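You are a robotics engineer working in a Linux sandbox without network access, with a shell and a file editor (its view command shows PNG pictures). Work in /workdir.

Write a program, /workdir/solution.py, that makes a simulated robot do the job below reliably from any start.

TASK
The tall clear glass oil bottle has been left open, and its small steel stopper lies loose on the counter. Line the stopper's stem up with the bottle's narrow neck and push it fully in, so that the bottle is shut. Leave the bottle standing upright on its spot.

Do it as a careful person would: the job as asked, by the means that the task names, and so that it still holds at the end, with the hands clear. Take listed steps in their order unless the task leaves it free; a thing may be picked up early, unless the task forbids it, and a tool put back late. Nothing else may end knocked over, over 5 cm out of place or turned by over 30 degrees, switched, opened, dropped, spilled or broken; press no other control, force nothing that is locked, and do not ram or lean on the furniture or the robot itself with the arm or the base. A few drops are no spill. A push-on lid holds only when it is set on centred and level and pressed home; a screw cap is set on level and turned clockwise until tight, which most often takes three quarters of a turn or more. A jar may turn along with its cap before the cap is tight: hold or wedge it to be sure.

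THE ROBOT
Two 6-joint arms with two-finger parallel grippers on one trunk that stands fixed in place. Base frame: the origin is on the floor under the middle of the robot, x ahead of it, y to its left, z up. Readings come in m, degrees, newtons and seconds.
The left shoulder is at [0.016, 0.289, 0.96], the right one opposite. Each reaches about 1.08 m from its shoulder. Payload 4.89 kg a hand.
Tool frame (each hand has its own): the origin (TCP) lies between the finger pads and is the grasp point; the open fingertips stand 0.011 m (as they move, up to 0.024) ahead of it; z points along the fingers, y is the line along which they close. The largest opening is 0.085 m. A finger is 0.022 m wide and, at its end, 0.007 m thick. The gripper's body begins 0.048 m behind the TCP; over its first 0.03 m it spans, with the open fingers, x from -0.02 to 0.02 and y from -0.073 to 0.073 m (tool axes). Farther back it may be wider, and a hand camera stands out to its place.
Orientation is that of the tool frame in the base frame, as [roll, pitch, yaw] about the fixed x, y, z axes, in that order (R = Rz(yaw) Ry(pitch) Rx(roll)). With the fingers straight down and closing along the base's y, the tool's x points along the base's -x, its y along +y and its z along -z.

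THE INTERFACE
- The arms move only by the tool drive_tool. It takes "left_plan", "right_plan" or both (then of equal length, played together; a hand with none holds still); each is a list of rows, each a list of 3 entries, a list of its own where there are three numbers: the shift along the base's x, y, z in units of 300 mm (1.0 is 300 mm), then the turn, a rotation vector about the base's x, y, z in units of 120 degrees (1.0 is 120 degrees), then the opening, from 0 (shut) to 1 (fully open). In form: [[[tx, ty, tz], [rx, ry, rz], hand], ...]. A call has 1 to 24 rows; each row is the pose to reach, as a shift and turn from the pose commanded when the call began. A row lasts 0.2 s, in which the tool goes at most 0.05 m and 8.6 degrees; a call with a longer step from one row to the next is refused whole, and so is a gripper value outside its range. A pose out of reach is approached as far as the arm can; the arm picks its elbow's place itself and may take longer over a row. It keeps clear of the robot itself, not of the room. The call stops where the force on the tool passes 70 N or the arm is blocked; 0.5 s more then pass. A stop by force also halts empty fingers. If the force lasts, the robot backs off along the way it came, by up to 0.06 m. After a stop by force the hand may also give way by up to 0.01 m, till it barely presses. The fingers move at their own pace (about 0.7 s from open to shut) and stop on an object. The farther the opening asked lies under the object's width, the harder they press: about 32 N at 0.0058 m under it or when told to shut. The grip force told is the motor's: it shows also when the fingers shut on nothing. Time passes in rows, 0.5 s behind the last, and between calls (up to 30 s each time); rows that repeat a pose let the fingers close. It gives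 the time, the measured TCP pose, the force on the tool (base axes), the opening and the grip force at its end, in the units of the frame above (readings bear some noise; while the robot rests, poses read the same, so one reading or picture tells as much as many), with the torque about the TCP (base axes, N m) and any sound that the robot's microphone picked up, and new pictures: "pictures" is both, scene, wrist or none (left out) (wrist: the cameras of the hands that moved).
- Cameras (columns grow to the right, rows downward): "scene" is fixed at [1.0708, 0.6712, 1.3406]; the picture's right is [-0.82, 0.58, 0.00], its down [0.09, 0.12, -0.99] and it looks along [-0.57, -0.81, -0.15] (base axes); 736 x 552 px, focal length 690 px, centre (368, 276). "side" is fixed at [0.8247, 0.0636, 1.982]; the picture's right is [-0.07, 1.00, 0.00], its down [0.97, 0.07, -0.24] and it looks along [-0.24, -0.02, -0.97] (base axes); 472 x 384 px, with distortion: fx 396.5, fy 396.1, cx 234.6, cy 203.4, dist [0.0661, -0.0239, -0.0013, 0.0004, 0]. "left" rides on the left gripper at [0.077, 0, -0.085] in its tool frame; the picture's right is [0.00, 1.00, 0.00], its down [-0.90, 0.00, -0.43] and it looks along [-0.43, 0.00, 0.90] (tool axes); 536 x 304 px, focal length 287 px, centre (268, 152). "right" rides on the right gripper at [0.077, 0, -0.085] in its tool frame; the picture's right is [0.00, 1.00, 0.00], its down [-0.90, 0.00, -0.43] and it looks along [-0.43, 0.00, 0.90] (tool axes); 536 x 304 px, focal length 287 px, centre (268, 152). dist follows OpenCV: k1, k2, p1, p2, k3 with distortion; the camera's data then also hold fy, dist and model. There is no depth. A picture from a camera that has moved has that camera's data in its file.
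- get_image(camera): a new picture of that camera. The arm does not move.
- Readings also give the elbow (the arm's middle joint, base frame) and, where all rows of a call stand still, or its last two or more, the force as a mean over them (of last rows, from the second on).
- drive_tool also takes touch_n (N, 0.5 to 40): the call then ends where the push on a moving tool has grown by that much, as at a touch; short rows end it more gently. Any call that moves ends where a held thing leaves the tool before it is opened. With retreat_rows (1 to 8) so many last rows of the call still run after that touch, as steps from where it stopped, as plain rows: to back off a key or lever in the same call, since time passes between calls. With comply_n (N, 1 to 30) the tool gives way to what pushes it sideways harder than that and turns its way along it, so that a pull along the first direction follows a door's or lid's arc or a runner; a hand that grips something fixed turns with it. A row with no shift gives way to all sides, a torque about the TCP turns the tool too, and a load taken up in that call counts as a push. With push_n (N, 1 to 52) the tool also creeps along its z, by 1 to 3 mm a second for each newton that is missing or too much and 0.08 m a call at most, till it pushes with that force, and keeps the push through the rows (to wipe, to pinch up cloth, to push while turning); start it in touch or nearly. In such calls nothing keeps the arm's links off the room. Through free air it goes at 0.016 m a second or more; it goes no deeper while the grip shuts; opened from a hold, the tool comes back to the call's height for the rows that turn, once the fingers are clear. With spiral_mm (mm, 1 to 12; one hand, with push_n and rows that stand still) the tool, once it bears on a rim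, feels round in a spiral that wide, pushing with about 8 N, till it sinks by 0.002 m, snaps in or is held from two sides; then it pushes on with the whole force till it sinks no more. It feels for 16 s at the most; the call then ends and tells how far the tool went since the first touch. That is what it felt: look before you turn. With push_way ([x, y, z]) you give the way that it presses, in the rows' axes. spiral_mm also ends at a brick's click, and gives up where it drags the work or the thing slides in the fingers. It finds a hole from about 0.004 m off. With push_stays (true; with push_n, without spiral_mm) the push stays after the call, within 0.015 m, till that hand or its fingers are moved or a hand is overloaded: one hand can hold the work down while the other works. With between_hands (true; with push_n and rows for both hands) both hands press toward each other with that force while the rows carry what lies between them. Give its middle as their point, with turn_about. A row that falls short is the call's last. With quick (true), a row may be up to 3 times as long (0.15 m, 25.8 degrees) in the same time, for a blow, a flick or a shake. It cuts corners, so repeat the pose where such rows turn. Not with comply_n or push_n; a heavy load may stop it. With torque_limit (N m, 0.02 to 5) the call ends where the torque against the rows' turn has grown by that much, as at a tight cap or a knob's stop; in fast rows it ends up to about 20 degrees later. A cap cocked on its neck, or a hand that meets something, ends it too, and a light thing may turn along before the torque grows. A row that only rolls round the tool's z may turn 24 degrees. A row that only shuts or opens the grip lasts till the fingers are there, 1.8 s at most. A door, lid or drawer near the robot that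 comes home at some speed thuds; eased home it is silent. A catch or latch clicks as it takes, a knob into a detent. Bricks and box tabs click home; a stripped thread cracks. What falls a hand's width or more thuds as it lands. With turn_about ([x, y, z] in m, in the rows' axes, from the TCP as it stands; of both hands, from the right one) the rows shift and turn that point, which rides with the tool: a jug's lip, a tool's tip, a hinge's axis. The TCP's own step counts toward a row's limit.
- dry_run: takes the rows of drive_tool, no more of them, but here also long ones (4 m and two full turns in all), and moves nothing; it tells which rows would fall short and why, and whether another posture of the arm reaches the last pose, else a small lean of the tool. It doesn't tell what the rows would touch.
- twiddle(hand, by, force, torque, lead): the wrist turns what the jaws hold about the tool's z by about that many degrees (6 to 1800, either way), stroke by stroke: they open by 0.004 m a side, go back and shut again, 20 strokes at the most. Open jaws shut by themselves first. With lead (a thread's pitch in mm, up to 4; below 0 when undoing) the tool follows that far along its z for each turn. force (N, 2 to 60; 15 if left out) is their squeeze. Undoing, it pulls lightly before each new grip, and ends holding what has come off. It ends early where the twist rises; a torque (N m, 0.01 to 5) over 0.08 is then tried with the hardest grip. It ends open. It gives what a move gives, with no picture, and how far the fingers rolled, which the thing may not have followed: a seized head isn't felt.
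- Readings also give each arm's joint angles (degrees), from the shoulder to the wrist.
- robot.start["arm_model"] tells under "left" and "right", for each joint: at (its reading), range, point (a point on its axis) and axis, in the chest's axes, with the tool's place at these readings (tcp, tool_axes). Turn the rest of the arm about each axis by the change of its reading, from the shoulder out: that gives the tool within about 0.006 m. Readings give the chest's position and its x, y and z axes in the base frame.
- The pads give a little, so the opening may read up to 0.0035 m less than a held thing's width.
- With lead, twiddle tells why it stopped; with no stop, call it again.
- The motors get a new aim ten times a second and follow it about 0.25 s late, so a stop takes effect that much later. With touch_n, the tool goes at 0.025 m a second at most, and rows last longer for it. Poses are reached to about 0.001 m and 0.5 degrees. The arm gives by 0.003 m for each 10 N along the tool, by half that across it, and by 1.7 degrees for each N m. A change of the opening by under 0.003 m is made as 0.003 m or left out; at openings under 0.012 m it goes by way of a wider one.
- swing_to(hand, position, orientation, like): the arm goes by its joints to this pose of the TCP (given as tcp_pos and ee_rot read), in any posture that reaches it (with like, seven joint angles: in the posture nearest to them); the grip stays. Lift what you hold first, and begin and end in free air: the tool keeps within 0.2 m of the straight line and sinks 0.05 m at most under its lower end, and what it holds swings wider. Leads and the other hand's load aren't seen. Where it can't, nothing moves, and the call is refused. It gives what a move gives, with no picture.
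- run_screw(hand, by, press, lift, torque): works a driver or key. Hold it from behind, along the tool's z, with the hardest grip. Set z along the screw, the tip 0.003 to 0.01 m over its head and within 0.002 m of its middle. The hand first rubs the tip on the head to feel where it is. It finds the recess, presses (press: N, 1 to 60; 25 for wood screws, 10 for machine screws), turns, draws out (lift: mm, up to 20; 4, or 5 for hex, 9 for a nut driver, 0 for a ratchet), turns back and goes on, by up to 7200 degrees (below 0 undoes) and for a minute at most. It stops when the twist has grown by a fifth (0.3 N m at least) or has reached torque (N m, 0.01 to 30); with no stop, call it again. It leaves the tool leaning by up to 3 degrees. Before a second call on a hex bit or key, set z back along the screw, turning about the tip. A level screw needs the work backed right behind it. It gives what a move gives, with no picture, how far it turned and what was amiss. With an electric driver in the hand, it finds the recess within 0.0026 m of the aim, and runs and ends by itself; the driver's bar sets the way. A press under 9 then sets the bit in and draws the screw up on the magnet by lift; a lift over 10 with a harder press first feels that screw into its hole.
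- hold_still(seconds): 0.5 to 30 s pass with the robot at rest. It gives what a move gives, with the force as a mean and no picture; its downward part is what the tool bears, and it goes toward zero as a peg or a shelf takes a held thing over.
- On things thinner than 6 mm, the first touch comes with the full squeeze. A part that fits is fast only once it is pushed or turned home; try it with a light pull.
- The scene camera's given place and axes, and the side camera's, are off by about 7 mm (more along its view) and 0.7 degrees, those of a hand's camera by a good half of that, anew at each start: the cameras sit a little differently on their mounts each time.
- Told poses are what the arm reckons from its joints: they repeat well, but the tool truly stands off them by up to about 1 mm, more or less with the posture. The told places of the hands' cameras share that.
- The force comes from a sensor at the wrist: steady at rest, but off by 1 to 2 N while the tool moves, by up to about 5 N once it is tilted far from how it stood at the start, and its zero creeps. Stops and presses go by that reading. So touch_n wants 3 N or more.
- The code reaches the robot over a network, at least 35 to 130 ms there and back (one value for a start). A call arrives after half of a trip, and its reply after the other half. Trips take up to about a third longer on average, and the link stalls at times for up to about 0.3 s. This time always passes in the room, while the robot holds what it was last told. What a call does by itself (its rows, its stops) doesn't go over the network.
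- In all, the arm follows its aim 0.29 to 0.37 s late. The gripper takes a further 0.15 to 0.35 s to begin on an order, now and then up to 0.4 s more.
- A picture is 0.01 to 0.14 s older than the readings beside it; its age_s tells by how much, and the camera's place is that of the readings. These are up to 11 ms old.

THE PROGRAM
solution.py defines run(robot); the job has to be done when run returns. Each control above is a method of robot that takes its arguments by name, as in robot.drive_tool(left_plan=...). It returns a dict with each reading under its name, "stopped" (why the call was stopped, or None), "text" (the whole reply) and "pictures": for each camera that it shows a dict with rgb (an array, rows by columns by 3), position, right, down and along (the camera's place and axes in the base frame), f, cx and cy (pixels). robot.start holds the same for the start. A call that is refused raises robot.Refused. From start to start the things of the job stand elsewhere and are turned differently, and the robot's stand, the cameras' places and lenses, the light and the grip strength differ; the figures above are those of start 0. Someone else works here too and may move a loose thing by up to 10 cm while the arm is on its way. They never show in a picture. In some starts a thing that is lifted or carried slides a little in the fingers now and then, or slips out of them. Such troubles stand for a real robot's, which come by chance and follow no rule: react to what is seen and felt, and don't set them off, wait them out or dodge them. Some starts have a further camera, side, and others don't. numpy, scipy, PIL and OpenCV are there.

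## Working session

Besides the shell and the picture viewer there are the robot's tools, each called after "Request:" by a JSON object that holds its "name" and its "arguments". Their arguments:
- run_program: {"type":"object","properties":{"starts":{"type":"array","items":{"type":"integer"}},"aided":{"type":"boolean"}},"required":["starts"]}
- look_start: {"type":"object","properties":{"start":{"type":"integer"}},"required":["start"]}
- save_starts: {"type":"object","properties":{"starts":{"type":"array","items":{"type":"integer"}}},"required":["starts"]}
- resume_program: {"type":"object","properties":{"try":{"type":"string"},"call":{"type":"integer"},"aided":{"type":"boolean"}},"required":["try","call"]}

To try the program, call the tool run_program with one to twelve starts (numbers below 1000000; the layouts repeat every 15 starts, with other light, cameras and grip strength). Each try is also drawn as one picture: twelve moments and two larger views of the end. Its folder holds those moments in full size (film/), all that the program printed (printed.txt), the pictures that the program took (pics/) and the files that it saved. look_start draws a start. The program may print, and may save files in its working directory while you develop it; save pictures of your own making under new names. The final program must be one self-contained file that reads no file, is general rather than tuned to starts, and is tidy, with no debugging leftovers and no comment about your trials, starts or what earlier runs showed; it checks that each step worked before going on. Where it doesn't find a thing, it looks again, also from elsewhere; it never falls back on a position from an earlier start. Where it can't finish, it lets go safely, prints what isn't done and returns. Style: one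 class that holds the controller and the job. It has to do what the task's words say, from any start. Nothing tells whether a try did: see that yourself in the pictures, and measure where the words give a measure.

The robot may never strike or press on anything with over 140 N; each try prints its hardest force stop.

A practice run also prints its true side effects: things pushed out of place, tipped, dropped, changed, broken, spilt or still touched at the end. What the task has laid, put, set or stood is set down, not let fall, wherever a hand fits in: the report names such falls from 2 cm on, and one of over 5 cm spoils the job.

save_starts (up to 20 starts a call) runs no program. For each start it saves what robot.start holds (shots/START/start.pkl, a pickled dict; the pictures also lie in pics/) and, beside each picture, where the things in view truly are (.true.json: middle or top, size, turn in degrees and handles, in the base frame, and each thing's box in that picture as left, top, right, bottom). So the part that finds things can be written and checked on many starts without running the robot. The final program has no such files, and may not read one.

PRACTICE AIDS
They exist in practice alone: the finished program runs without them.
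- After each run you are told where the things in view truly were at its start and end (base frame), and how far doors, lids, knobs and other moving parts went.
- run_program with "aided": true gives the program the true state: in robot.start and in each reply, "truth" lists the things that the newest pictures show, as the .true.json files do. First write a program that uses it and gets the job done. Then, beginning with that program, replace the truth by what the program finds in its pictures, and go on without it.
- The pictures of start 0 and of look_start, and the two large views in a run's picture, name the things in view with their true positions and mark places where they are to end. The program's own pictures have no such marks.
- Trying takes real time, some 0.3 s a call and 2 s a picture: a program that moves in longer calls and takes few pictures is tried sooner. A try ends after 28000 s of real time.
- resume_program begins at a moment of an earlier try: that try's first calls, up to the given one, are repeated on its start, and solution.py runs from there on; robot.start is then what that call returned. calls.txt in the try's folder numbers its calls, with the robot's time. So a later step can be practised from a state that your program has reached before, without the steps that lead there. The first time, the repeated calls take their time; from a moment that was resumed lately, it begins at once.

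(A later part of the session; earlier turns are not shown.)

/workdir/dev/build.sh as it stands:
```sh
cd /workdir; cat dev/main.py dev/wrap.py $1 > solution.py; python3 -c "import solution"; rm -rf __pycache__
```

```bash
cd /workdir; awk 'length>108{print FILENAME": "FNR": "length}' dev/main.py; grep -n 'SEEN\.' dev/main.py | grep -o 'SEEN\.[a-z_]*' | sort | uniq -c; cp dev/main.py dev/main_v8.py; cp dev/main.py solution.py; python3 -c "import solution"; rm -rf __pycache__; sed -n 1,56p solution.py
```

```text
      1 SEEN.again
      2 SEEN.bottle
      1 SEEN.held
      1 SEEN.home
      1 SEEN.in_four
      1 SEEN.in_two
      1 SEEN.maybe
      1 SEEN.neck
      1 SEEN.on_neck
      1 SEEN.pads
"""Shut the oil bottle: pick up its steel stopper, line it up with the neck and press it home.

One hand carries the stopper; the other hand's camera watches stopper and neck from the side.
Things are found by fitting their outlines to the pictures. Lengths are in m, angles in degrees.
"""
import itertools
from types import SimpleNamespace

import cv2
import numpy as np
from scipy.spatial.distance import cdist
from scipy.spatial.transform import Rotation

OTHER = {"left": "right", "right": "left"}
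INWARD = {"left": -1, "right": 1}
UP = np.array([0.0, 0.0, 1.0])

# The counter: its height, the stretch of it that is searched, and the parts that get a look of their own.
COUNTER = 0.914
COUNTER_X = (0.62, 1.30)
COUNTER_Y = (-0.60, 0.60)
COUNTER_PARTS = np.array([[0.87, y, COUNTER + 0.02] for y in (0, -0.3, 0.3)])

# The bottle: radius over height, and the steel ring under its lip.
BOTTLE_HEIGHT = 0.268
NECK_RADIUS = 0.0117
BOTTLE_PROFILE = ([0.0, 0.14, 0.202, BOTTLE_HEIGHT], [0.030, 0.030, NECK_RADIUS, NECK_RADIUS])
RING_RADIUS, RING_DROP = 0.0145, 0.021

# The stopper: a hollow cap with a bent spout. Its frame lies in the middle of the cap, with z
# toward the spout and x the way the spout bends.
CAP_RADIUS, TOP_RADIUS, MOUTH_RADIUS, CAP_HEIGHT = 0.0149, 0.0141, 0.0125, 0.0205
SPOUT_RADIUS = 0.00285
SPOUT = np.array([[0, 0, CAP_HEIGHT / 2], [0, 0, 0.0318], [0.0084, 0, 0.0518]])
OUTLINE_PARTS = np.repeat(np.eye(4), [36, 10, 10, 26], axis=1)  # near rim, far rim, sides, spout
RESTING_DOUBT = ([10, 20, 65, 88], [0, 0.3, 0.1, 0])  # over its tilt: it can't rest half tipped
SEATED_DEPTH = 0.0165
HOVER, LOWERING = 0.025, 0.06

# The hand.
FULL_OPENING = 0.085
READY = 0.65
FINGER_REACH, FINGER_HALF_WIDTH = 0.024, 0.011
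FINGER_BALLS = 5
SHOULDER, ARM_REACH = np.array([0.016, 0.289]), 1.08
STRETCH_COST = ([14, 23, 35], [45, 5, 0])  # over the elbow's bend: a straight arm has no reach to spare

# The least match at which a thing counts as seen. A loose stopper needs less in four views than in two,
# and one on the neck needs less once it has been pressed home.
SEEN = SimpleNamespace(pads=0.8, bottle=0.62, neck=1.4, held=0.35, on_neck=0.52, home=0.45,
                       maybe=0.25, in_two=0.36, in_four=0.28, again=0.28)

# Each round of seating: the headings of its two views, the doubt about the neck's place, the most touches.
SEATING_ROUNDS = (((65, 5), 0.0011, 8), ((0, 50), 0.0016, 14), ((60, 15), 0.0022, 22))
ATTEMPTS = 14
```

Request:
{"name": "run_program", "arguments": {"starts": [212,213,214,215,216,217,218,219,220,221,222,223]}}

```text
start 212: the program ran to its end; ended at 93 s after 43 calls; force stops 0; side effects: none; picture: runs/038_start212/film.png
truly, at the start (base frame, m): glass oil bottle middle [0.877, 0.16, 1.048], turned 86.0 degrees
truly, at the end (base frame, m): glass oil bottle middle [0.877, 0.16, 1.048], turned 86.0 degrees; oil bottle stopper middle [0.877, 0.16, 1.197], turned -95.0 degrees
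truly, parts that move: cutlery drawer slides from 0 (shut) to 420 (open) mm: 0 at the start, 0 to 0 on the way, 0 at the end; kitchen scale tare button slides from 0 (shut) to 2 (open) mm: -0 at the start, -0 to -0 on the way, -0 at the end
The bottle is shut.

start 213: the program ran to its end; ended at 92 s after 43 calls; force stops 0; side effects: none; picture: runs/038_start213/film.png
truly, at the start (base frame, m): glass oil bottle middle [0.915, 0.135, 1.048], turned 110.0 degrees
truly, at the end (base frame, m): glass oil bottle middle [0.915, 0.135, 1.048], turned 110.0 degrees; oil bottle stopper middle [0.915, 0.135, 1.197], turned -94.0 degrees
truly, parts that move: cutlery drawer slides from 0 (shut) to 420 (open) mm: 0 at the start, 0 to 0 on the way, 0 at the end; kitchen scale tare button slides from 0 (shut) to 2 (open) mm: -0 at the start, -0 to -0 on the way, -0 at the end; linen drawer slides from 0 (shut) to 420 (open) mm: 0 at the start, 0 to 0 on the way, 0 at the end
The bottle is shut.

start 214: the program ran to its end; ended at 89 s after 45 calls; force stops 0; side effects: none; picture: runs/038_start214/film.png
truly, at the start (base frame, m): glass oil bottle middle [0.923, 0.187, 1.048], turned -172.0 degrees
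truly, at the end (base frame, m): glass oil bottle middle [0.923, 0.187, 1.048], turned -172.0 degrees; oil bottle stopper middle [0.923, 0.187, 1.197], turned -95.0 degrees
truly, parts that move: cutlery drawer slides from 0 (shut) to 420 (open) mm: 0 at the start, 0 to 0 on the way, 0 at the end; kitchen scale tare button slides from 0 (shut) to 2 (open) mm: -0 at the start, -0 to -0 on the way, -0 at the end
The bottle is shut.

start 215: the program ran to its end; ended at 95 s after 43 calls; force stops 0; side effects: none; picture: runs/038_start215/film.png
truly, at the start (base frame, m): glass oil bottle middle [0.874, 0.131, 1.048], turned 130.0 degrees
truly, at the end (base frame, m): glass oil bottle middle [0.874, 0.131, 1.048], turned 130.0 degrees; oil bottle stopper middle [0.874, 0.131, 1.197], turned -95.0 degrees
truly, parts that move: cutlery drawer slides from 0 (shut) to 420 (open) mm: 0 at the start, 0 to 0 on the way, 0 at the end; kitchen scale tare button slides from 0 (shut) to 2 (open) mm: -0 at the start, -0 to -0 on the way, -0 at the end
The bottle is shut.

start 216: the program ran to its end; ended at 94 s after 43 calls; force stops 0; side effects: none; picture: runs/038_start216/film.png
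truly, at the start (base frame, m): glass oil bottle middle [0.927, 0.078, 1.048], turned -116.0 degrees
truly, at the end (base frame, m): glass oil bottle middle [0.927, 0.078, 1.048], turned -116.0 degrees; oil bottle stopper middle [0.927, 0.078, 1.197], turned -95.0 degrees
truly, parts that move: cutlery drawer slides from 0 (shut) to 420 (open) mm: 0 at the start, 0 to 0 on the way, 0 at the end; kitchen scale tare button slides from 0 (shut) to 2 (open) mm: -0 at the start, -0 to -0 on the way, -0 at the end
The bottle is shut.

start 217: the program ran to its end; ended at 108 s after 49 calls; force stops 0; side effects: none; picture: runs/038_start217/film.png
truly, at the start (base frame, m): glass oil bottle middle [0.892, 0.182, 1.048], turned -16.0 degrees
truly, at the end (base frame, m): glass oil bottle middle [0.892, 0.182, 1.048], turned -16.0 degrees; oil bottle stopper middle [0.892, 0.182, 1.197], turned -95.0 degrees
truly, parts that move: cutlery drawer slides from 0 (shut) to 420 (open) mm: 0 at the start, 0 to 0 on the way, 0 at the end; kitchen scale tare button slides from 0 (shut) to 2 (open) mm: -0 at the start, -0 to -0 on the way, -0 at the end
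The bottle is shut.

start 218: the program ran to its end; ended at 85 s after 42 calls; force stops 0; side effects: none; picture: runs/038_start218/film.png
truly, at the start (base frame, m): glass oil bottle middle [0.868, 0.06, 1.048], turned 160.0 degrees
truly, at the end (base frame, m): glass oil bottle middle [0.868, 0.06, 1.048], turned 160.0 degrees; oil bottle stopper middle [0.868, 0.06, 1.197], turned -116.0 degrees
truly, parts that move: cutlery drawer slides from 0 (shut) to 420 (open) mm: 0 at the start, 0 to 0 on the way, 0 at the end; kitchen scale tare button slides from 0 (shut) to 2 (open) mm: -0 at the start, -0 to -0 on the way, -0 at the end
The bottle is shut.

start 219: the program ran to its end; ended at 114 s after 56 calls; force stops 0; side effects: none; picture: runs/038_start219/film.png
truly, at the start (base frame, m): glass oil bottle middle [0.952, 0.051, 1.048], turned -59.0 degrees
truly, at the end (base frame, m): glass oil bottle middle [0.952, 0.051, 1.048], turned -58.0 degrees; oil bottle stopper middle [0.952, 0.051, 1.197], turned -90.0 degrees
truly, parts that move: cutlery drawer slides from 0 (shut) to 420 (open) mm: 0 at the start, 0 to 0 on the way, 0 at the end; kitchen scale tare button slides from 0 (shut) to 2 (open) mm: -0 at the start, -0 to -0 on the way, -0 at the end
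The bottle is shut.

start 220: the program ran to its end; ended at 105 s after 44 calls; force stops 0; side effects: none; picture: runs/038_start220/film.png
truly, at the start (base frame, m): glass oil bottle middle [0.933, 0.002, 1.048], turned 110.0 degrees
truly, at the end (base frame, m): glass oil bottle middle [0.933, 0.002, 1.048], turned 110.0 degrees; oil bottle stopper middle [0.933, 0.002, 1.197], turned -95.0 degrees
truly, parts that move: cutlery drawer slides from 0 (shut) to 420 (open) mm: 0 at the start, 0 to 0 on the way, 0 at the end; kitchen scale tare button slides from 0 (shut) to 2 (open) mm: -0 at the start, -0 to -0 on the way, -0 at the end
The bottle is shut.

start 221: the program ran to its end; ended at 116 s after 50 calls; force stops 0; side effects: none; picture: runs/038_start221/film.png
truly, at the start (base frame, m): glass oil bottle middle [0.979, 0.01, 1.048], turned -87.0 degrees
truly, at the end (base frame, m): glass oil bottle middle [0.979, 0.01, 1.048], turned -87.0 degrees; oil bottle stopper middle [0.979, 0.01, 1.197], turned -130.0 degrees
truly, parts that move: cutlery drawer slides from 0 (shut) to 420 (open) mm: 0 at the start, 0 to 0 on the way, 0 at the end; kitchen scale tare button slides from 0 (shut) to 2 (open) mm: -0 at the start, -0 to -0 on the way, -0 at the end
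The bottle is shut.

start 222: the program ran to its end; ended at 96 s after 43 calls; force stops 0; side effects: none; picture: runs/038_start222/film.png
truly, at the start (base frame, m): glass oil bottle middle [0.905, 0.188, 1.048], turned 83.0 degrees
truly, at the end (base frame, m): glass oil bottle middle [0.905, 0.188, 1.048], turned 83.0 degrees; oil bottle stopper middle [0.905, 0.188, 1.197], turned -94.0 degrees
truly, parts that move: cutlery drawer slides from 0 (shut) to 420 (open) mm: 0 at the start, 0 to 0 on the way, 0 at the end; kitchen scale tare button slides from 0 (shut) to 2 (open) mm: -0 at the start, -0 to -0 on the way, -0 at the end
The bottle is shut.

start 223: the program ran to its end; ended at 108 s after 46 calls; force stops 0; side effects: none; picture: runs/038_start223/film.png
truly, at the start (base frame, m): glass oil bottle middle [0.938, 0.022, 1.048], turned 90.0 degrees
truly, at the end (base frame, m): glass oil bottle middle [0.938, 0.022, 1.048], turned 90.0 degrees; oil bottle stopper middle [0.938, 0.022, 1.197], turned -101.0 degrees
truly, parts that move: cutlery drawer slides from 0 (shut) to 420 (open) mm: 0 at the start, 0 to 0 on the way, 0 at the end; kitchen scale tare button slides from 0 (shut) to 2 (open) mm: -0 at the start, -0 to -0 on the way, -0 at the end
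The bottle is shut.
```

Request:
{"name": "run_program", "arguments": {"starts": [224,225,226,227,228,229,230,231,232,233,234,235]}}

```text
start 224: the program ran to its end; ended at 105 s after 48 calls; force stops 0; side effects: none; picture: runs/039_start224/film.png
truly, at the start (base frame, m): glass oil bottle middle [0.891, 0.068, 1.048], turned 17.0 degrees
truly, at the end (base frame, m): glass oil bottle middle [0.891, 0.068, 1.048], turned 17.0 degrees; oil bottle stopper middle [0.891, 0.068, 1.197], turned -95.0 degrees
truly, parts that move: cutlery drawer slides from 0 (shut) to 420 (open) mm: 0 at the start, 0 to 0 on the way, 0 at the end; kitchen scale tare button slides from 0 (shut) to 2 (open) mm: -0 at the start, -0 to -0 on the way, -0 at the end; linen drawer slides from 0 (shut) to 420 (open) mm: 0 at the start, 0 to 0 on the way, 0 at the end
The bottle is shut.

start 225: the program ran to its end; ended at 102 s after 43 calls; force stops 0; side effects: none; picture: runs/039_start225/film.png
truly, at the start (base frame, m): glass oil bottle middle [0.887, 0.124, 1.048], turned 52.0 degrees
truly, at the end (base frame, m): glass oil bottle middle [0.887, 0.124, 1.048], turned 52.0 degrees; oil bottle stopper middle [0.887, 0.124, 1.197], turned -95.0 degrees
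truly, parts that move: cutlery drawer slides from 0 (shut) to 420 (open) mm: 0 at the start, 0 to 0 on the way, 0 at the end; kitchen scale tare button slides from 0 (shut) to 2 (open) mm: -0 at the start, -0 to -0 on the way, -0 at the end
The bottle is shut.

start 226: the program ran to its end; ended at 130 s after 56 calls; force stops 0; side effects: none; picture: runs/039_start226/film.png
truly, at the start (base frame, m): glass oil bottle middle [0.95, 0.02, 1.048], turned -42.0 degrees
truly, at the end (base frame, m): glass oil bottle middle [0.95, 0.02, 1.048], turned -42.0 degrees; oil bottle stopper middle [0.95, 0.02, 1.197], turned -82.0 degrees
truly, parts that move: cutlery drawer slides from 0 (shut) to 420 (open) mm: 0 at the start, 0 to 0 on the way, 0 at the end; kitchen scale tare button slides from 0 (shut) to 2 (open) mm: -0 at the start, -0 to -0 on the way, -0 at the end
The bottle is shut.

start 227: the program ran to its end; ended at 112 s after 57 calls; force stops 0; side effects: none; picture: runs/039_start227/film.png
truly, at the start (base frame, m): glass oil bottle middle [0.877, 0.16, 1.048], turned 86.0 degrees
truly, at the end (base frame, m): glass oil bottle middle [0.877, 0.16, 1.048], turned 86.0 degrees; oil bottle stopper middle [0.877, 0.16, 1.197], turned -95.0 degrees
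truly, parts that move: cutlery drawer slides from 0 (shut) to 420 (open) mm: 0 at the start, 0 to 0 on the way, 0 at the end; kitchen scale tare button slides from 0 (shut) to 2 (open) mm: -0 at the start, -0 to -0 on the way, -0 at the end; linen drawer slides from 0 (shut) to 420 (open) mm: 0 at the start, 0 to 0 on the way, 0 at the end
The bottle is shut.

start 228: the program ran to its end; ended at 92 s after 43 calls; force stops 0; side effects: none; picture: runs/039_start228/film.png
truly, at the start (base frame, m): glass oil bottle middle [0.915, 0.135, 1.048], turned 110.0 degrees
truly, at the end (base frame, m): glass oil bottle middle [0.915, 0.135, 1.048], turned 110.0 degrees; oil bottle stopper middle [0.915, 0.135, 1.197], turned -95.0 degrees
truly, parts that move: cutlery drawer slides from 0 (shut) to 420 (open) mm: 0 at the start, 0 to 0 on the way, 0 at the end; kitchen scale tare button slides from 0 (shut) to 2 (open) mm: -0 at the start, -0 to -0 on the way, -0 at the end
The bottle is shut.

start 229: the program ran to its end; ended at 104 s after 49 calls; force stops 0; side effects: none; picture: runs/039_start229/film.png
truly, at the start (base frame, m): glass oil bottle middle [0.923, 0.187, 1.048], turned -172.0 degrees
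truly, at the end (base frame, m): glass oil bottle middle [0.923, 0.187, 1.048], turned -172.0 degrees; oil bottle stopper middle [0.923, 0.187, 1.197], turned -95.0 degrees
truly, parts that move: cutlery drawer slides from 0 (shut) to 420 (open) mm: 0 at the start, 0 to 0 on the way, 0 at the end; kitchen scale tare button slides from 0 (shut) to 2 (open) mm: -0 at the start, -0 to -0 on the way, -0 at the end
The bottle is shut.

start 230: the program ran to its end; ended at 118 s after 50 calls; force stops 0; side effects: none; picture: runs/039_start230/film.png
truly, at the start (base frame, m): glass oil bottle middle [0.874, 0.131, 1.048], turned 130.0 degrees
truly, at the end (base frame, m): glass oil bottle middle [0.874, 0.131, 1.048], turned 131.0 degrees; oil bottle stopper middle [0.874, 0.131, 1.197], turned -94.0 degrees
truly, parts that move: cutlery drawer slides from 0 (shut) to 420 (open) mm: 0 at the start, 0 to 0 on the way, 0 at the end; kitchen scale tare button slides from 0 (shut) to 2 (open) mm: -0 at the start, -0 to -0 on the way, -0 at the end
The bottle is shut.

start 231: the program ran to its end; ended at 91 s after 43 calls; force stops 0; side effects: none; picture: runs/039_start231/film.png
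truly, at the start (base frame, m): glass oil bottle middle [0.927, 0.078, 1.048], turned -116.0 degrees
truly, at the end (base frame, m): glass oil bottle middle [0.927, 0.078, 1.048], turned -116.0 degrees; oil bottle stopper middle [0.927, 0.078, 1.197], turned -94.0 degrees
truly, parts that move: cutlery drawer slides from 0 (shut) to 420 (open) mm: 0 at the start, 0 to 0 on the way, 0 at the end; kitchen scale tare button slides from 0 (shut) to 2 (open) mm: -0 at the start, -0 to -0 on the way, -0 at the end
The bottle is shut.

start 232: the program ran to its end; ended at 140 s after 76 calls; force stops 0; side effects: none; picture: runs/039_start232/film.png
truly, at the start (base frame, m): glass oil bottle middle [0.892, 0.182, 1.048], turned -16.0 degrees
truly, at the end (base frame, m): glass oil bottle middle [0.892, 0.182, 1.048], turned -16.0 degrees; oil bottle stopper middle [0.892, 0.182, 1.197], turned -95.0 degrees
truly, parts that move: cutlery drawer slides from 0 (shut) to 420 (open) mm: 0 at the start, 0 to 0 on the way, 0 at the end; kitchen scale tare button slides from 0 (shut) to 2 (open) mm: -0 at the start, -0 to -0 on the way, -0 at the end; linen drawer slides from 0 (shut) to 420 (open) mm: 0 at the start, 0 to 0 on the way, 0 at the end
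The bottle is shut.

start 233: the program ran to its end; ended at 91 s after 44 calls; force stops 0; side effects: none; picture: runs/039_start233/film.png
truly, at the start (base frame, m): glass oil bottle middle [0.868, 0.06, 1.048], turned 160.0 degrees
truly, at the end (base frame, m): glass oil bottle middle [0.868, 0.06, 1.048], turned 160.0 degrees; oil bottle stopper middle [0.868, 0.06, 1.197], turned -116.0 degrees
truly, parts that move: cutlery drawer slides from 0 (shut) to 420 (open) mm: 0 at the start, 0 to 0 on the way, 0 at the end; kitchen scale tare button slides from 0 (shut) to 2 (open) mm: -0 at the start, -0 to -0 on the way, -0 at the end
The bottle is shut.

start 234: the program ran to its end; ended at 119 s after 52 calls; force stops 0; side effects: none; picture: runs/039_start234/film.png
truly, at the start (base frame, m): glass oil bottle middle [0.952, 0.051, 1.048], turned -59.0 degrees
truly, at the end (base frame, m): glass oil bottle middle [0.952, 0.051, 1.048], turned -59.0 degrees; oil bottle stopper middle [0.952, 0.051, 1.197], turned -82.0 degrees
truly, parts that move: cutlery drawer slides from 0 (shut) to 420 (open) mm: 0 at the start, 0 to 0 on the way, 0 at the end; kitchen scale tare button slides from 0 (shut) to 2 (open) mm: -0 at the start, -0 to -0 on the way, -0 at the end; linen drawer slides from 0 (shut) to 420 (open) mm: 0 at the start, 0 to 0 on the way, 0 at the end
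The bottle is shut.

start 235: the program ran to its end; ended at 112 s after 45 calls; force stops 0; side effects: none; picture: runs/039_start235/film.png
truly, at the start (base frame, m): glass oil bottle middle [0.933, 0.002, 1.048], turned 110.0 degrees
truly, at the end (base frame, m): glass oil bottle middle [0.933, 0.002, 1.048], turned 110.0 degrees; oil bottle stopper middle [0.933, 0.002, 1.197], turned -94.0 degrees
truly, parts that move: cutlery drawer slides from 0 (shut) to 420 (open) mm: 0 at the start, 0 to 0 on the way, 0 at the end; kitchen scale tare button slides from 0 (shut) to 2 (open) mm: -0 at the start, -0 to -0 on the way, -0 at the end
The bottle is shut.
```

View /workdir/runs/039_start232/film.png

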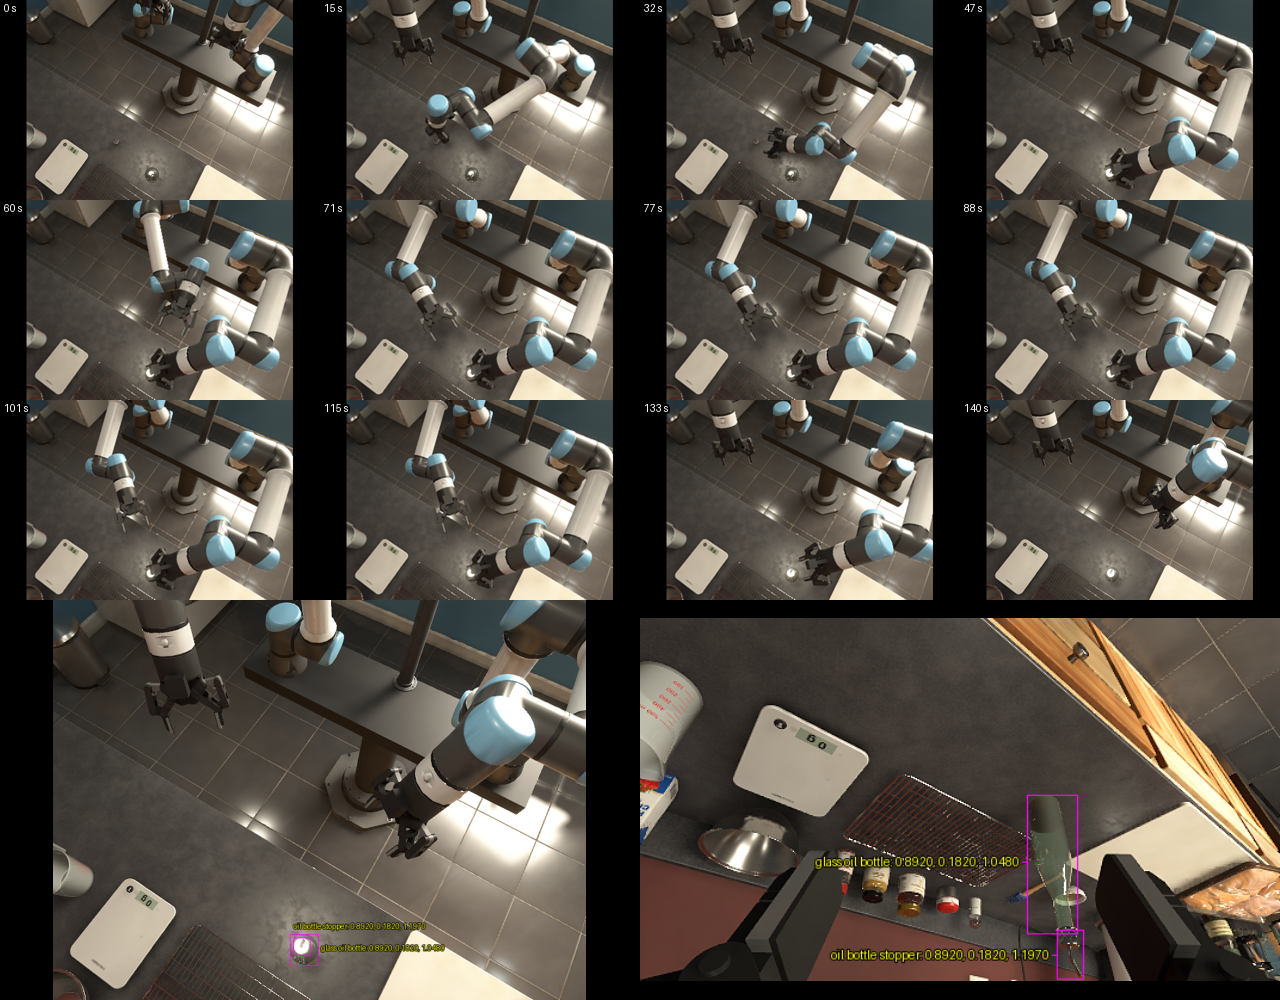

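```bash
cd /workdir; awk '{printf "%s:%s ", $2, substr($4,1,1)}' runs/039_start232/calls.txt; echo
```

```text
2.8:d 2.9:g 5.6:d 5.7:g 5.9:g 6.0:g 7.4:d 10.3:d 14.9:d 15.0:g 20.7:d 22.1:d 22.1:g 32.2:d 33.5:d 34.9:d 34.9:g 38.1:d 40.1:d 41.3:d 42.4:d 42.4:g 47.0:d 50.4:d 50.4:g 54.0:d 54.2:g 57.6:d 59.9:d 61.4:d 61.4:g 65.2:d 65.2:g 68.6:d 71.3:d 72.1:d 73.7:d 74.5:d 76.0:d 76.8:d 78.3:d 79.2:d 80.6:d 81.4:d 82.9:d 83.7:d 85.2:d 86.0:d 87.4:d 88.2:d 89.8:d 90.8:d 94.5:d 94.6:g 97.8:d 97.8:g 101.2:d 104.1:d 104.9:d 106.5:d 107.3:d 108.8:d 109.6:d 111.5:d 114.6:d 115.5:d 116.7:d 120.1:d 122.0:d 122.1:g 124.2:d 124.2:g 127.6:d 132.8:d 138.2:d 140.1:d 
```

Request:
{"name": "run_program", "arguments": {"starts": [236,237,238,239,240,241,242,243,244,245,246,247]}}

```text
start 236: the program ran to its end; ended at 104 s after 44 calls; force stops 0; side effects: none; picture: runs/040_start236/film.png
truly, at the start (base frame, m): glass oil bottle middle [0.979, 0.01, 1.048], turned -87.0 degrees
truly, at the end (base frame, m): glass oil bottle middle [0.979, 0.01, 1.048], turned -87.0 degrees; oil bottle stopper middle [0.979, 0.01, 1.197], turned -125.0 degrees
truly, parts that move: cutlery drawer slides from 0 (shut) to 420 (open) mm: 0 at the start, 0 to 0 on the way, 0 at the end; kitchen scale tare button slides from 0 (shut) to 2 (open) mm: -0 at the start, -0 to -0 on the way, -0 at the end; linen drawer slides from 0 (shut) to 420 (open) mm: 0 at the start, 0 to 0 on the way, 0 at the end
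The bottle is shut.

start 237: the program ran to its end; ended at 102 s after 43 calls; force stops 0; side effects: none; picture: runs/040_start237/film.png
truly, at the start (base frame, m): glass oil bottle middle [0.905, 0.188, 1.048], turned 83.0 degrees
truly, at the end (base frame, m): glass oil bottle middle [0.905, 0.188, 1.048], turned 83.0 degrees; oil bottle stopper middle [0.905, 0.188, 1.197], turned -94.0 degrees
truly, parts that move: cutlery drawer slides from 0 (shut) to 420 (open) mm: 0 at the start, 0 to 0 on the way, 0 at the end; kitchen scale tare button slides from 0 (shut) to 2 (open) mm: -0 at the start, -0 to -0 on the way, -0 at the end
The bottle is shut.

start 238: the program ran to its end; ended at 105 s after 44 calls; force stops 0; side effects: none; picture: runs/040_start238/film.png
truly, at the start (base frame, m): glass oil bottle middle [0.938, 0.022, 1.048], turned 90.0 degrees
truly, at the end (base frame, m): glass oil bottle middle [0.938, 0.022, 1.048], turned 90.0 degrees; oil bottle stopper middle [0.938, 0.022, 1.197], turned -100.0 degrees
truly, parts that move: cutlery drawer slides from 0 (shut) to 420 (open) mm: 0 at the start, 0 to 0 on the way, 0 at the end; kitchen scale tare button slides from 0 (shut) to 2 (open) mm: -0 at the start, -0 to -0 on the way, -0 at the end
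The bottle is shut.

start 239: the program ran to its end; ended at 95 s after 44 calls; force stops 0; side effects: none; picture: runs/040_start239/film.png
truly, at the start (base frame, m): glass oil bottle middle [0.891, 0.068, 1.048], turned 17.0 degrees
truly, at the end (base frame, m): glass oil bottle middle [0.891, 0.068, 1.048], turned 17.0 degrees; oil bottle stopper middle [0.891, 0.068, 1.197], turned -95.0 degrees
truly, parts that move: cutlery drawer slides from 0 (shut) to 420 (open) mm: 0 at the start, 0 to 0 on the way, 0 at the end; kitchen scale tare button slides from 0 (shut) to 2 (open) mm: -0 at the start, -0 to -0 on the way, -0 at the end
The bottle is shut.

start 240: the program ran to its end; ended at 103 s after 44 calls; force stops 0; side effects: none; picture: runs/040_start240/film.png
truly, at the start (base frame, m): glass oil bottle middle [0.887, 0.124, 1.048], turned 52.0 degrees
truly, at the end (base frame, m): glass oil bottle middle [0.887, 0.124, 1.048], turned 52.0 degrees; oil bottle stopper middle [0.887, 0.124, 1.197], turned -95.0 degrees
truly, parts that move: cutlery drawer slides from 0 (shut) to 420 (open) mm: 0 at the start, 0 to 0 on the way, 0 at the end; kitchen scale tare button slides from 0 (shut) to 2 (open) mm: -0 at the start, -0 to -0 on the way, -0 at the end; linen drawer slides from 0 (shut) to 420 (open) mm: 0 at the start, 0 to 0 on the way, 0 at the end
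The bottle is shut.

start 241: the program ran to its end; ended at 189 s after 81 calls; force stops 0; side effects: none; picture: runs/040_start241/film.png
truly, at the start (base frame, m): glass oil bottle middle [0.95, 0.02, 1.048], turned -42.0 degrees
truly, at the end (base frame, m): glass oil bottle middle [0.95, 0.02, 1.048], turned -42.0 degrees; oil bottle stopper middle [0.95, 0.02, 1.197], turned -95.0 degrees
truly, parts that move: cutlery drawer slides from 0 (shut) to 420 (open) mm: 0 at the start, 0 to 0 on the way, 0 at the end; kitchen scale tare button slides from 0 (shut) to 2 (open) mm: -0 at the start, -0 to -0 on the way, -0 at the end; pantry drawer slides from 0 (shut) to 420 (open) mm: 0 at the start, 0 to 0 on the way, 0 at the end
Trying again: the stopper can't be stood on the neck from this grasp.
The bottle is shut.

start 242: the program ran to its end; ended at 106 s after 49 calls; force stops 0; side effects: none; picture: runs/040_start242/film.png
truly, at the start (base frame, m): glass oil bottle middle [0.877, 0.16, 1.048], turned 86.0 degrees
truly, at the end (base frame, m): glass oil bottle middle [0.877, 0.16, 1.048], turned 87.0 degrees; oil bottle stopper middle [0.877, 0.16, 1.197], turned -94.0 degrees
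truly, parts that move: cutlery drawer slides from 0 (shut) to 420 (open) mm: 0 at the start, 0 to 0 on the way, 0 at the end; kitchen scale tare button slides from 0 (shut) to 2 (open) mm: -0 at the start, -0 to -0 on the way, -0 at the end
The bottle is shut.

start 243: the program ran to its end; ended at 109 s after 49 calls; force stops 0; side effects: none; picture: runs/040_start243/film.png
truly, at the start (base frame, m): glass oil bottle middle [0.915, 0.135, 1.048], turned 110.0 degrees
truly, at the end (base frame, m): glass oil bottle middle [0.915, 0.135, 1.048], turned 110.0 degrees; oil bottle stopper middle [0.915, 0.135, 1.197], turned -95.0 degrees
truly, parts that move: cutlery drawer slides from 0 (shut) to 420 (open) mm: 0 at the start, 0 to 0 on the way, 0 at the end; kitchen scale tare button slides from 0 (shut) to 2 (open) mm: -0 at the start, -0 to -0 on the way, -0 at the end
The bottle is shut.

start 244: the program ran to its end; ended at 104 s after 49 calls; force stops 0; side effects: none; picture: runs/040_start244/film.png
truly, at the start (base frame, m): glass oil bottle middle [0.923, 0.187, 1.048], turned -172.0 degrees
truly, at the end (base frame, m): glass oil bottle middle [0.923, 0.187, 1.048], turned -172.0 degrees; oil bottle stopper middle [0.923, 0.187, 1.197], turned -95.0 degrees
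truly, parts that move: cutlery drawer slides from 0 (shut) to 420 (open) mm: 0 at the start, 0 to 0 on the way, 0 at the end; kitchen scale tare button slides from 0 (shut) to 2 (open) mm: -0 at the start, -0 to -0 on the way, -0 at the end; linen drawer slides from 0 (shut) to 420 (open) mm: 0 at the start, 0 to 0 on the way, 0 at the end
The bottle is shut.

start 245: the program ran to its end; ended at 113 s after 54 calls; force stops 0; side effects: none; picture: runs/040_start245/film.png
truly, at the start (base frame, m): glass oil bottle middle [0.874, 0.131, 1.048], turned 130.0 degrees
truly, at the end (base frame, m): glass oil bottle middle [0.874, 0.131, 1.048], turned 130.0 degrees; oil bottle stopper middle [0.874, 0.131, 1.197], turned -95.0 degrees
truly, parts that move: cutlery drawer slides from 0 (shut) to 420 (open) mm: 0 at the start, 0 to 0 on the way, 0 at the end; kitchen scale tare button slides from 0 (shut) to 2 (open) mm: -0 at the start, -0 to -0 on the way, -0 at the end
The bottle is shut.

start 246: the program ran to its end; ended at 94 s after 43 calls; force stops 0; side effects: none; picture: runs/040_start246/film.png
truly, at the start (base frame, m): glass oil bottle middle [0.927, 0.078, 1.048], turned -116.0 degrees
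truly, at the end (base frame, m): glass oil bottle middle [0.927, 0.078, 1.048], turned -116.0 degrees; oil bottle stopper middle [0.927, 0.078, 1.197], turned -95.0 degrees
truly, parts that move: cutlery drawer slides from 0 (shut) to 420 (open) mm: 0 at the start, 0 to 0 on the way, 0 at the end; kitchen scale tare button slides from 0 (shut) to 2 (open) mm: -0 at the start, -0 to -0 on the way, -0 at the end
The bottle is shut.

start 247: the program ran to its end; ended at 151 s after 84 calls; force stops 0; side effects: none; picture: runs/040_start247/film.png
truly, at the start (base frame, m): glass oil bottle middle [0.892, 0.182, 1.048], turned -16.0 degrees
truly, at the end (base frame, m): glass oil bottle middle [0.892, 0.182, 1.048], turned -16.0 degrees; oil bottle stopper middle [0.892, 0.182, 1.197], turned -94.0 degrees
truly, parts that move: cutlery drawer slides from 0 (shut) to 420 (open) mm: 0 at the start, 0 to 0 on the way, 0 at the end; kitchen scale tare button slides from 0 (shut) to 2 (open) mm: -0 at the start, -0 to -0 on the way, -0 at the end; linen drawer slides from 0 (shut) to 420 (open) mm: 0 at the start, 0 to 0 on the way, 0 at the end
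The bottle is shut.
```

Request:
{"name": "run_program", "arguments": {"starts": [0,5,7,45,53,58,93,108], "aided": true}}

```text
start 0: the program ran to its end; ended at 110 s after 50 calls; force stops 0; side effects: none; picture: runs/041_start0/film.png
truly, at the start (base frame, m): glass oil bottle middle [0.887, 0.124, 1.048], turned 52.0 degrees
truly, at the end (base frame, m): glass oil bottle middle [0.887, 0.124, 1.048], turned 52.0 degrees; oil bottle stopper middle [0.887, 0.124, 1.197], turned -95.0 degrees
truly, parts that move: cutlery drawer slides from 0 (shut) to 420 (open) mm: 0 at the start, 0 to 0 on the way, 0 at the end; kitchen scale tare button slides from 0 (shut) to 2 (open) mm: -0 at the start, -0 to -0 on the way, -0 at the end
The bottle is shut.

start 5: the program ran to its end; ended at 102 s after 44 calls; force stops 0; side effects: none; picture: runs/041_start5/film.png
truly, at the start (base frame, m): glass oil bottle middle [0.874, 0.131, 1.048], turned 130.0 degrees
truly, at the end (base frame, m): glass oil bottle middle [0.874, 0.131, 1.048], turned 130.0 degrees; oil bottle stopper middle [0.874, 0.131, 1.197], turned -95.0 degrees
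truly, parts that move: cutlery drawer slides from 0 (shut) to 420 (open) mm: 0 at the start, 0 to 0 on the way, 0 at the end; kitchen scale tare button slides from 0 (shut) to 2 (open) mm: -0 at the start, -0 to -0 on the way, -0 at the end
The bottle is shut.

start 7: the program ran to its end; ended at 116 s after 59 calls; force stops 0; side effects: none; picture: runs/041_start7/film.png
truly, at the start (base frame, m): glass oil bottle middle [0.892, 0.182, 1.048], turned -16.0 degrees
truly, at the end (base frame, m): glass oil bottle middle [0.892, 0.182, 1.048], turned -16.0 degrees; oil bottle stopper middle [0.892, 0.182, 1.197], turned -95.0 degrees
truly, parts that move: cutlery drawer slides from 0 (shut) to 420 (open) mm: 0 at the start, 0 to 0 on the way, 0 at the end; kitchen scale tare button slides from 0 (shut) to 2 (open) mm: -0 at the start, -0 to -0 on the way, -0 at the end
The bottle is shut.

start 45: the program ran to its end; ended at 112 s after 52 calls; force stops 0; side effects: none; picture: runs/041_start45/film.png
truly, at the start (base frame, m): glass oil bottle middle [0.887, 0.124, 1.048], turned 52.0 degrees
truly, at the end (base frame, m): glass oil bottle middle [0.887, 0.124, 1.048], turned 52.0 degrees; oil bottle stopper middle [0.887, 0.124, 1.197], turned -94.0 degrees
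truly, parts that move: cutlery drawer slides from 0 (shut) to 420 (open) mm: 0 at the start, 0 to 0 on the way, 0 at the end; kitchen scale tare button slides from 0 (shut) to 2 (open) mm: -0 at the start, -0 to -0 on the way, -0 at the end
The bottle is shut.

start 53: the program ran to its end; ended at 98 s after 48 calls; force stops 0; side effects: none; picture: runs/041_start53/film.png
truly, at the start (base frame, m): glass oil bottle middle [0.868, 0.06, 1.048], turned 160.0 degrees
truly, at the end (base frame, m): glass oil bottle middle [0.868, 0.06, 1.048], turned 160.0 degrees; oil bottle stopper middle [0.868, 0.06, 1.197], turned -121.0 degrees
truly, parts that move: cutlery drawer slides from 0 (shut) to 420 (open) mm: 0 at the start, 0 to 0 on the way, 0 at the end; kitchen scale tare button slides from 0 (shut) to 2 (open) mm: -0 at the start, -0 to -0 on the way, -0 at the end
The bottle is shut.

start 58: the program ran to its end; ended at 117 s after 50 calls; force stops 0; side effects: none; picture: runs/041_start58/film.png
truly, at the start (base frame, m): glass oil bottle middle [0.938, 0.022, 1.048], turned 90.0 degrees
truly, at the end (base frame, m): glass oil bottle middle [0.938, 0.022, 1.048], turned 90.0 degrees; oil bottle stopper middle [0.938, 0.022, 1.197], turned -100.0 degrees
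truly, parts that move: cutlery drawer slides from 0 (shut) to 420 (open) mm: 0 at the start, 0 to 0 on the way, 0 at the end; kitchen scale tare button slides from 0 (shut) to 2 (open) mm: -0 at the start, -0 to -0 on the way, -0 at the end
The bottle is shut.

start 93: the program ran to its end; ended at 100 s after 43 calls; force stops 0; side effects: none; picture: runs/041_start93/film.png
truly, at the start (base frame, m): glass oil bottle middle [0.915, 0.135, 1.048], turned 110.0 degrees
truly, at the end (base frame, m): glass oil bottle middle [0.915, 0.135, 1.048], turned 110.0 degrees; oil bottle stopper middle [0.915, 0.135, 1.197], turned -94.0 degrees
truly, parts that move: cutlery drawer slides from 0 (shut) to 420 (open) mm: 0 at the start, 0 to 0 on the way, 0 at the end; kitchen scale tare button slides from 0 (shut) to 2 (open) mm: -0 at the start, -0 to -0 on the way, -0 at the end
The bottle is shut.

start 108: the program ran to its end; ended at 106 s after 53 calls; force stops 0; side effects: none; picture: runs/041_start108/film.png
truly, at the start (base frame, m): glass oil bottle middle [0.915, 0.135, 1.048], turned 110.0 degrees
truly, at the end (base frame, m): glass oil bottle middle [0.915, 0.135, 1.048], turned 109.0 degrees; oil bottle stopper middle [0.915, 0.135, 1.197], turned -95.0 degrees
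truly, parts that move: cutlery drawer slides from 0 (shut) to 420 (open) mm: 0 at the start, 0 to 0 on the way, 0 at the end; kitchen scale tare button slides from 0 (shut) to 2 (open) mm: -0 at the start, -0 to -0 on the way, -0 at the end
The bottle is shut.
```

```bash
cd /workdir; cat dev/e9.py; sh dev/build.sh dev/e9.py
```

```text
class Drop(Dev):
    dropped=False
    def carry(s):
        if s.dropped: return super().carry()
        s.dropped=True; h=s.grip.hand
        rng=np.random.default_rng(int(abs(s.robot.start['right_tcp_pos'][0]*1e4+s.robot.start['left_tcp_pos'][1]*1e5)))
        for _ in range(200):
            p=np.array([rng.uniform(.82,.97),rng.uniform(-.2,.2),COUNTER+rng.uniform(.07,.12)])
            if np.linalg.norm((p-s.lip)[:2])<.07: continue
            R=frames(rng.uniform(-10,30),0,0)@s.grip.rot@frames(0,0,rng.choice([-1,1])*rng.uniform(40,90))
            q,ok=s.solve(h,p[None],R[None])
            if ok[0] and s.gaps(h,q,READY).min()>.02 and abs(q[0,6]-s.joints(h)[6])<130: break
        s.travel(h,q[0]); s.set_fingers(h,READY); s.grip.lifted=False
        raise RuntimeError('TEST drop')
    def picture(s,c):
        v=super().picture(c)
        if s.dropped==True and 'oil bottle stopper' in v.truth:
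            t=v.truth['oil bottle stopper']; print('landed',t['centre'],t['tilt']); s.dropped=2
        return v
def run(robot):
    d=Drop(robot)
    try: d.run()
    except Exception as e: d.log(traceback.format_exc()); print('EXC',repr(e)[:200])
```

Request:
{"name": "run_program", "arguments": {"starts": [97,98,99,112,113,114,115,116], "aided": true}}

```text
start 97: the program ran to its end; ended at 466 s after 197 calls; force stops 0; side effects: none; picture: runs/042_start97/film.png
truly, at the start (base frame, m): glass oil bottle middle [0.892, 0.182, 1.048], turned -16.0 degrees
truly, at the end (base frame, m): glass oil bottle middle [0.892, 0.182, 1.048], turned -16.0 degrees; oil bottle stopper middle [0.892, 0.182, 1.197], turned -166.0 degrees
truly, parts that move: cutlery drawer slides from 0 (shut) to 420 (open) mm: 0 at the start, 0 to 0 on the way, 0 at the end; kitchen scale tare button slides from 0 (shut) to 2 (open) mm: -0 at the start, -0 to -0 on the way, -0 at the end; linen drawer slides from 0 (shut) to 420 (open) mm: 0 at the start, 0 to 0 on the way, 0 at the end; dial turns from 0 (shut) to 355 (open) degrees: 0 at the start, 0 to 0 on the way, 0 at the end
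Trying again: TEST drop.
landed [0.858, 0.135, 0.922] 116
Trying again: the fingers don't hold the stopper by its cap.
Trying again: the stopper can't be stood on the neck from this grasp.
The bottle is shut.

start 98: the program ran to its end; ended at 172 s after 81 calls; force stops 0; side effects: none; picture: runs/042_start98/film.png
truly, at the start (base frame, m): glass oil bottle middle [0.868, 0.06, 1.048], turned 160.0 degrees
truly, at the end (base frame, m): glass oil bottle middle [0.868, 0.06, 1.048], turned 160.0 degrees; oil bottle stopper middle [0.868, 0.06, 1.197], turned -48.0 degrees
truly, parts that move: cutlery drawer slides from 0 (shut) to 420 (open) mm: 0 at the start, 0 to 0 on the way, 0 at the end; kitchen scale tare button slides from 0 (shut) to 2 (open) mm: -0 at the start, -0 to -0 on the way, -0 at the end
Trying again: TEST drop.
landed [0.797, -0.135, 0.925] 105
The bottle is shut.

start 99: the program ran to its end; ended at 381 s after 206 calls; force stops 0; side effects: none; picture: runs/042_start99/film.png
truly, at the start (base frame, m): glass oil bottle middle [0.952, 0.051, 1.048], turned -59.0 degrees
truly, at the end (base frame, m): glass oil bottle middle [0.952, 0.051, 1.048], turned -58.0 degrees; oil bottle stopper middle [0.952, 0.051, 1.197], turned 59.0 degrees
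truly, parts that move: cutlery drawer slides from 0 (shut) to 420 (open) mm: 0 at the start, 0 to 0 on the way, 0 at the end; kitchen scale tare button slides from 0 (shut) to 2 (open) mm: -0 at the start, -0 to -0 on the way, -0 at the end; pantry drawer slides from 0 (shut) to 420 (open) mm: 0 at the start, 0 to 0 on the way, 0 at the end
Trying again: TEST drop.
landed [0.992, -0.237, 0.926] 100
Trying again: the hand met something on its way to the stopper.
Trying again: the hand met something on its way to the stopper.
The bottle is shut.

start 112: the program ran to its end; ended at 530 s after 205 calls; force stops 0; side effects: oil bottle/cap on the floor; brush was pushed out of place; picture: runs/042_start112/film.png
truly, at the start (base frame, m): glass oil bottle middle [0.892, 0.182, 1.048], turned -16.0 degrees
truly, at the end (base frame, m): glass oil bottle middle [0.892, 0.182, 1.048], turned -16.0 degrees; basting brush middle [0.745, -0.094, 0.92], turned -120.0 degrees
truly, parts that move: cutlery drawer slides from 0 (shut) to 420 (open) mm: 0 at the start, 0 to 0 on the way, 0 at the end; kitchen scale tare button slides from 0 (shut) to 2 (open) mm: -0 at the start, -0 to -0 on the way, -0 at the end; dial turns from 0 (shut) to 355 (open) degrees: 0 at the start, 0 to 0 on the way, 0 at the end; mixing drawer slides from 0 (shut) to 420 (open) mm: 0 at the start, 0 to 0 on the way, 0 at the end; pantry drawer slides from 0 (shut) to 420 (open) mm: 0 at the start, 0 to 0 on the way, 0 at the end
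Trying again: TEST drop.
No close view: the left arm fell short of its goal.
No close view: the right camera can't get a view.
Trying again: the fingers don't hold the stopper by its cap.
Giving up: the stopper isn't seen within reach.
Not done: the stopper isn't seen to be home on the neck.

start 113: the program ran to its end; ended at 158 s after 74 calls; force stops 0; side effects: none; picture: runs/042_start113/film.png
truly, at the start (base frame, m): glass oil bottle middle [0.868, 0.06, 1.048], turned 160.0 degrees
truly, at the end (base frame, m): glass oil bottle middle [0.868, 0.06, 1.048], turned 160.0 degrees; oil bottle stopper middle [0.868, 0.06, 1.197], turned 36.0 degrees
truly, parts that move: cutlery drawer slides from 0 (shut) to 420 (open) mm: 0 at the start, 0 to 0 on the way, 0 at the end; kitchen scale tare button slides from 0 (shut) to 2 (open) mm: -0 at the start, -0 to -0 on the way, -0 at the end; dial turns from 0 (shut) to 355 (open) degrees: 0 at the start, 0 to 0 on the way, 0 at the end; mixing drawer slides from 0 (shut) to 420 (open) mm: 0 at the start, 0 to 0 on the way, 0 at the end
Trying again: TEST drop.
landed [0.912, 0.25, 0.929] 90
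The bottle is shut.

start 114: the program ran to its end; ended at 258 s after 114 calls; force stops 0; side effects: none; picture: runs/042_start114/film.png
truly, at the start (base frame, m): glass oil bottle middle [0.952, 0.051, 1.048], turned -59.0 degrees
truly, at the end (base frame, m): glass oil bottle middle [0.952, 0.051, 1.048], turned -59.0 degrees; oil bottle stopper middle [0.952, 0.051, 1.197], turned -54.0 degrees
truly, parts that move: cutlery drawer slides from 0 (shut) to 420 (open) mm: 0 at the start, 0 to 0 on the way, 0 at the end; kitchen scale tare button slides from 0 (shut) to 2 (open) mm: -0 at the start, -0 to -0 on the way, -0 at the end; linen drawer slides from 0 (shut) to 420 (open) mm: 0 at the start, 0 to 0 on the way, 0 at the end; pantry drawer slides from 0 (shut) to 420 (open) mm: 0 at the start, 0 to 0 on the way, 0 at the end
Trying again: TEST drop.
landed [0.971, -0.221, 0.922] 116
The bottle is shut.

start 115: the program ran to its end; ended at 236 s after 100 calls; force stops 0; side effects: none; picture: runs/042_start115/film.png
truly, at the start (base frame, m): glass oil bottle middle [0.933, 0.002, 1.048], turned 110.0 degrees
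truly, at the end (base frame, m): glass oil bottle middle [0.933, 0.002, 1.048], turned 109.0 degrees; oil bottle stopper middle [0.933, 0.002, 1.197], turned 126.0 degrees
truly, parts that move: cutlery drawer slides from 0 (shut) to 420 (open) mm: 0 at the start, 0 to 0 on the way, 0 at the end; kitchen scale tare button slides from 0 (shut) to 2 (open) mm: -0 at the start, -0 to -0 on the way, -0 at the end; linen drawer slides from 0 (shut) to 420 (open) mm: 0 at the start, 0 to 0 on the way, 0 at the end
Trying again: TEST drop.
landed [0.842, 0.009, 0.928] 94
Trying again: the stopper can't be stood on the neck from this grasp.
The bottle is shut.

start 116: the program ran to its end; ended at 262 s after 111 calls; force stops 0; side effects: none; picture: runs/042_start116/film.png
truly, at the start (base frame, m): glass oil bottle middle [0.979, 0.01, 1.048], turned -87.0 degrees
truly, at the end (base frame, m): glass oil bottle middle [0.979, 0.01, 1.048], turned -87.0 degrees; oil bottle stopper middle [0.979, 0.01, 1.197], turned -145.0 degrees
truly, parts that move: cutlery drawer slides from 0 (shut) to 420 (open) mm: 0 at the start, 0 to 0 on the way, 0 at the end; kitchen scale tare button slides from 0 (shut) to 2 (open) mm: -0 at the start, -0 to -0 on the way, -0 at the end; linen drawer slides from 0 (shut) to 420 (open) mm: 0 at the start, 0 to 0 on the way, 0 at the end; pantry drawer slides from 0 (shut) to 420 (open) mm: 0 at the start, 0 to 0 on the way, 0 at the end
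Trying again: TEST drop.
landed [0.987, -0.127, 0.922] 116
The bottle is shut.
```

```bash
cd /workdir; cp dev/main_v8.py solution.py; python3 dev/st.py 'runs/042_*'
```

```text
042_start112 S0.41 a0.51 S0.26 S0.17 S0.23 S0.21 S0.29 S0.31 a0.31 x:pick down S0.28 S0.24 S0.17 S0.23 S0.15 S0.07 S0.21
042_start113 S0.51 a0.54 S0.67 a0.57 n2.1 h0.69 P5 N0.85/15.9
042_start114 S0.36 S0.38 a0.58 S0.61 a0.52 n2.6 h0.53 n2.8 h0.52 P1! n2.7 h0.57 P13 N0.52/18.9
042_start115 S0.48 a0.56 S0.58 a0.43 x:carry down S0.59 a0.53 n2.8 h0.57 n2.8 h0.57 P1 N0.68/16.3
042_start116 S0.48 a0.56 S0.64 a0.54 down S0.60 a0.61 n2.2 h0.58 n2.2 h0.58 P6 N0.78/15.4
042_start97 S0.35 S0.33 a0.52 S0.78 nudge S0.69 nudge S0.65 a0.59 x:pick down S0.58 a0.61 x:carry down S0.65 a0.47 n2.3 h0.66 n2.3 h0.65 P8 N0.75/16.3
042_start98 S0.46 a0.44 S0.61 a0.48 n2.1 h0.65 P5 N0.73/15.2
042_start99 S0.40 a0.46 S0.60 a0.48 x:pick S0.58 a0.61 x:pick S0.59 a0.58 n2.4 h0.54 P8! n2.4 h0.58 P14! n2.6 h0.53 P22 N0.65/17.5
```

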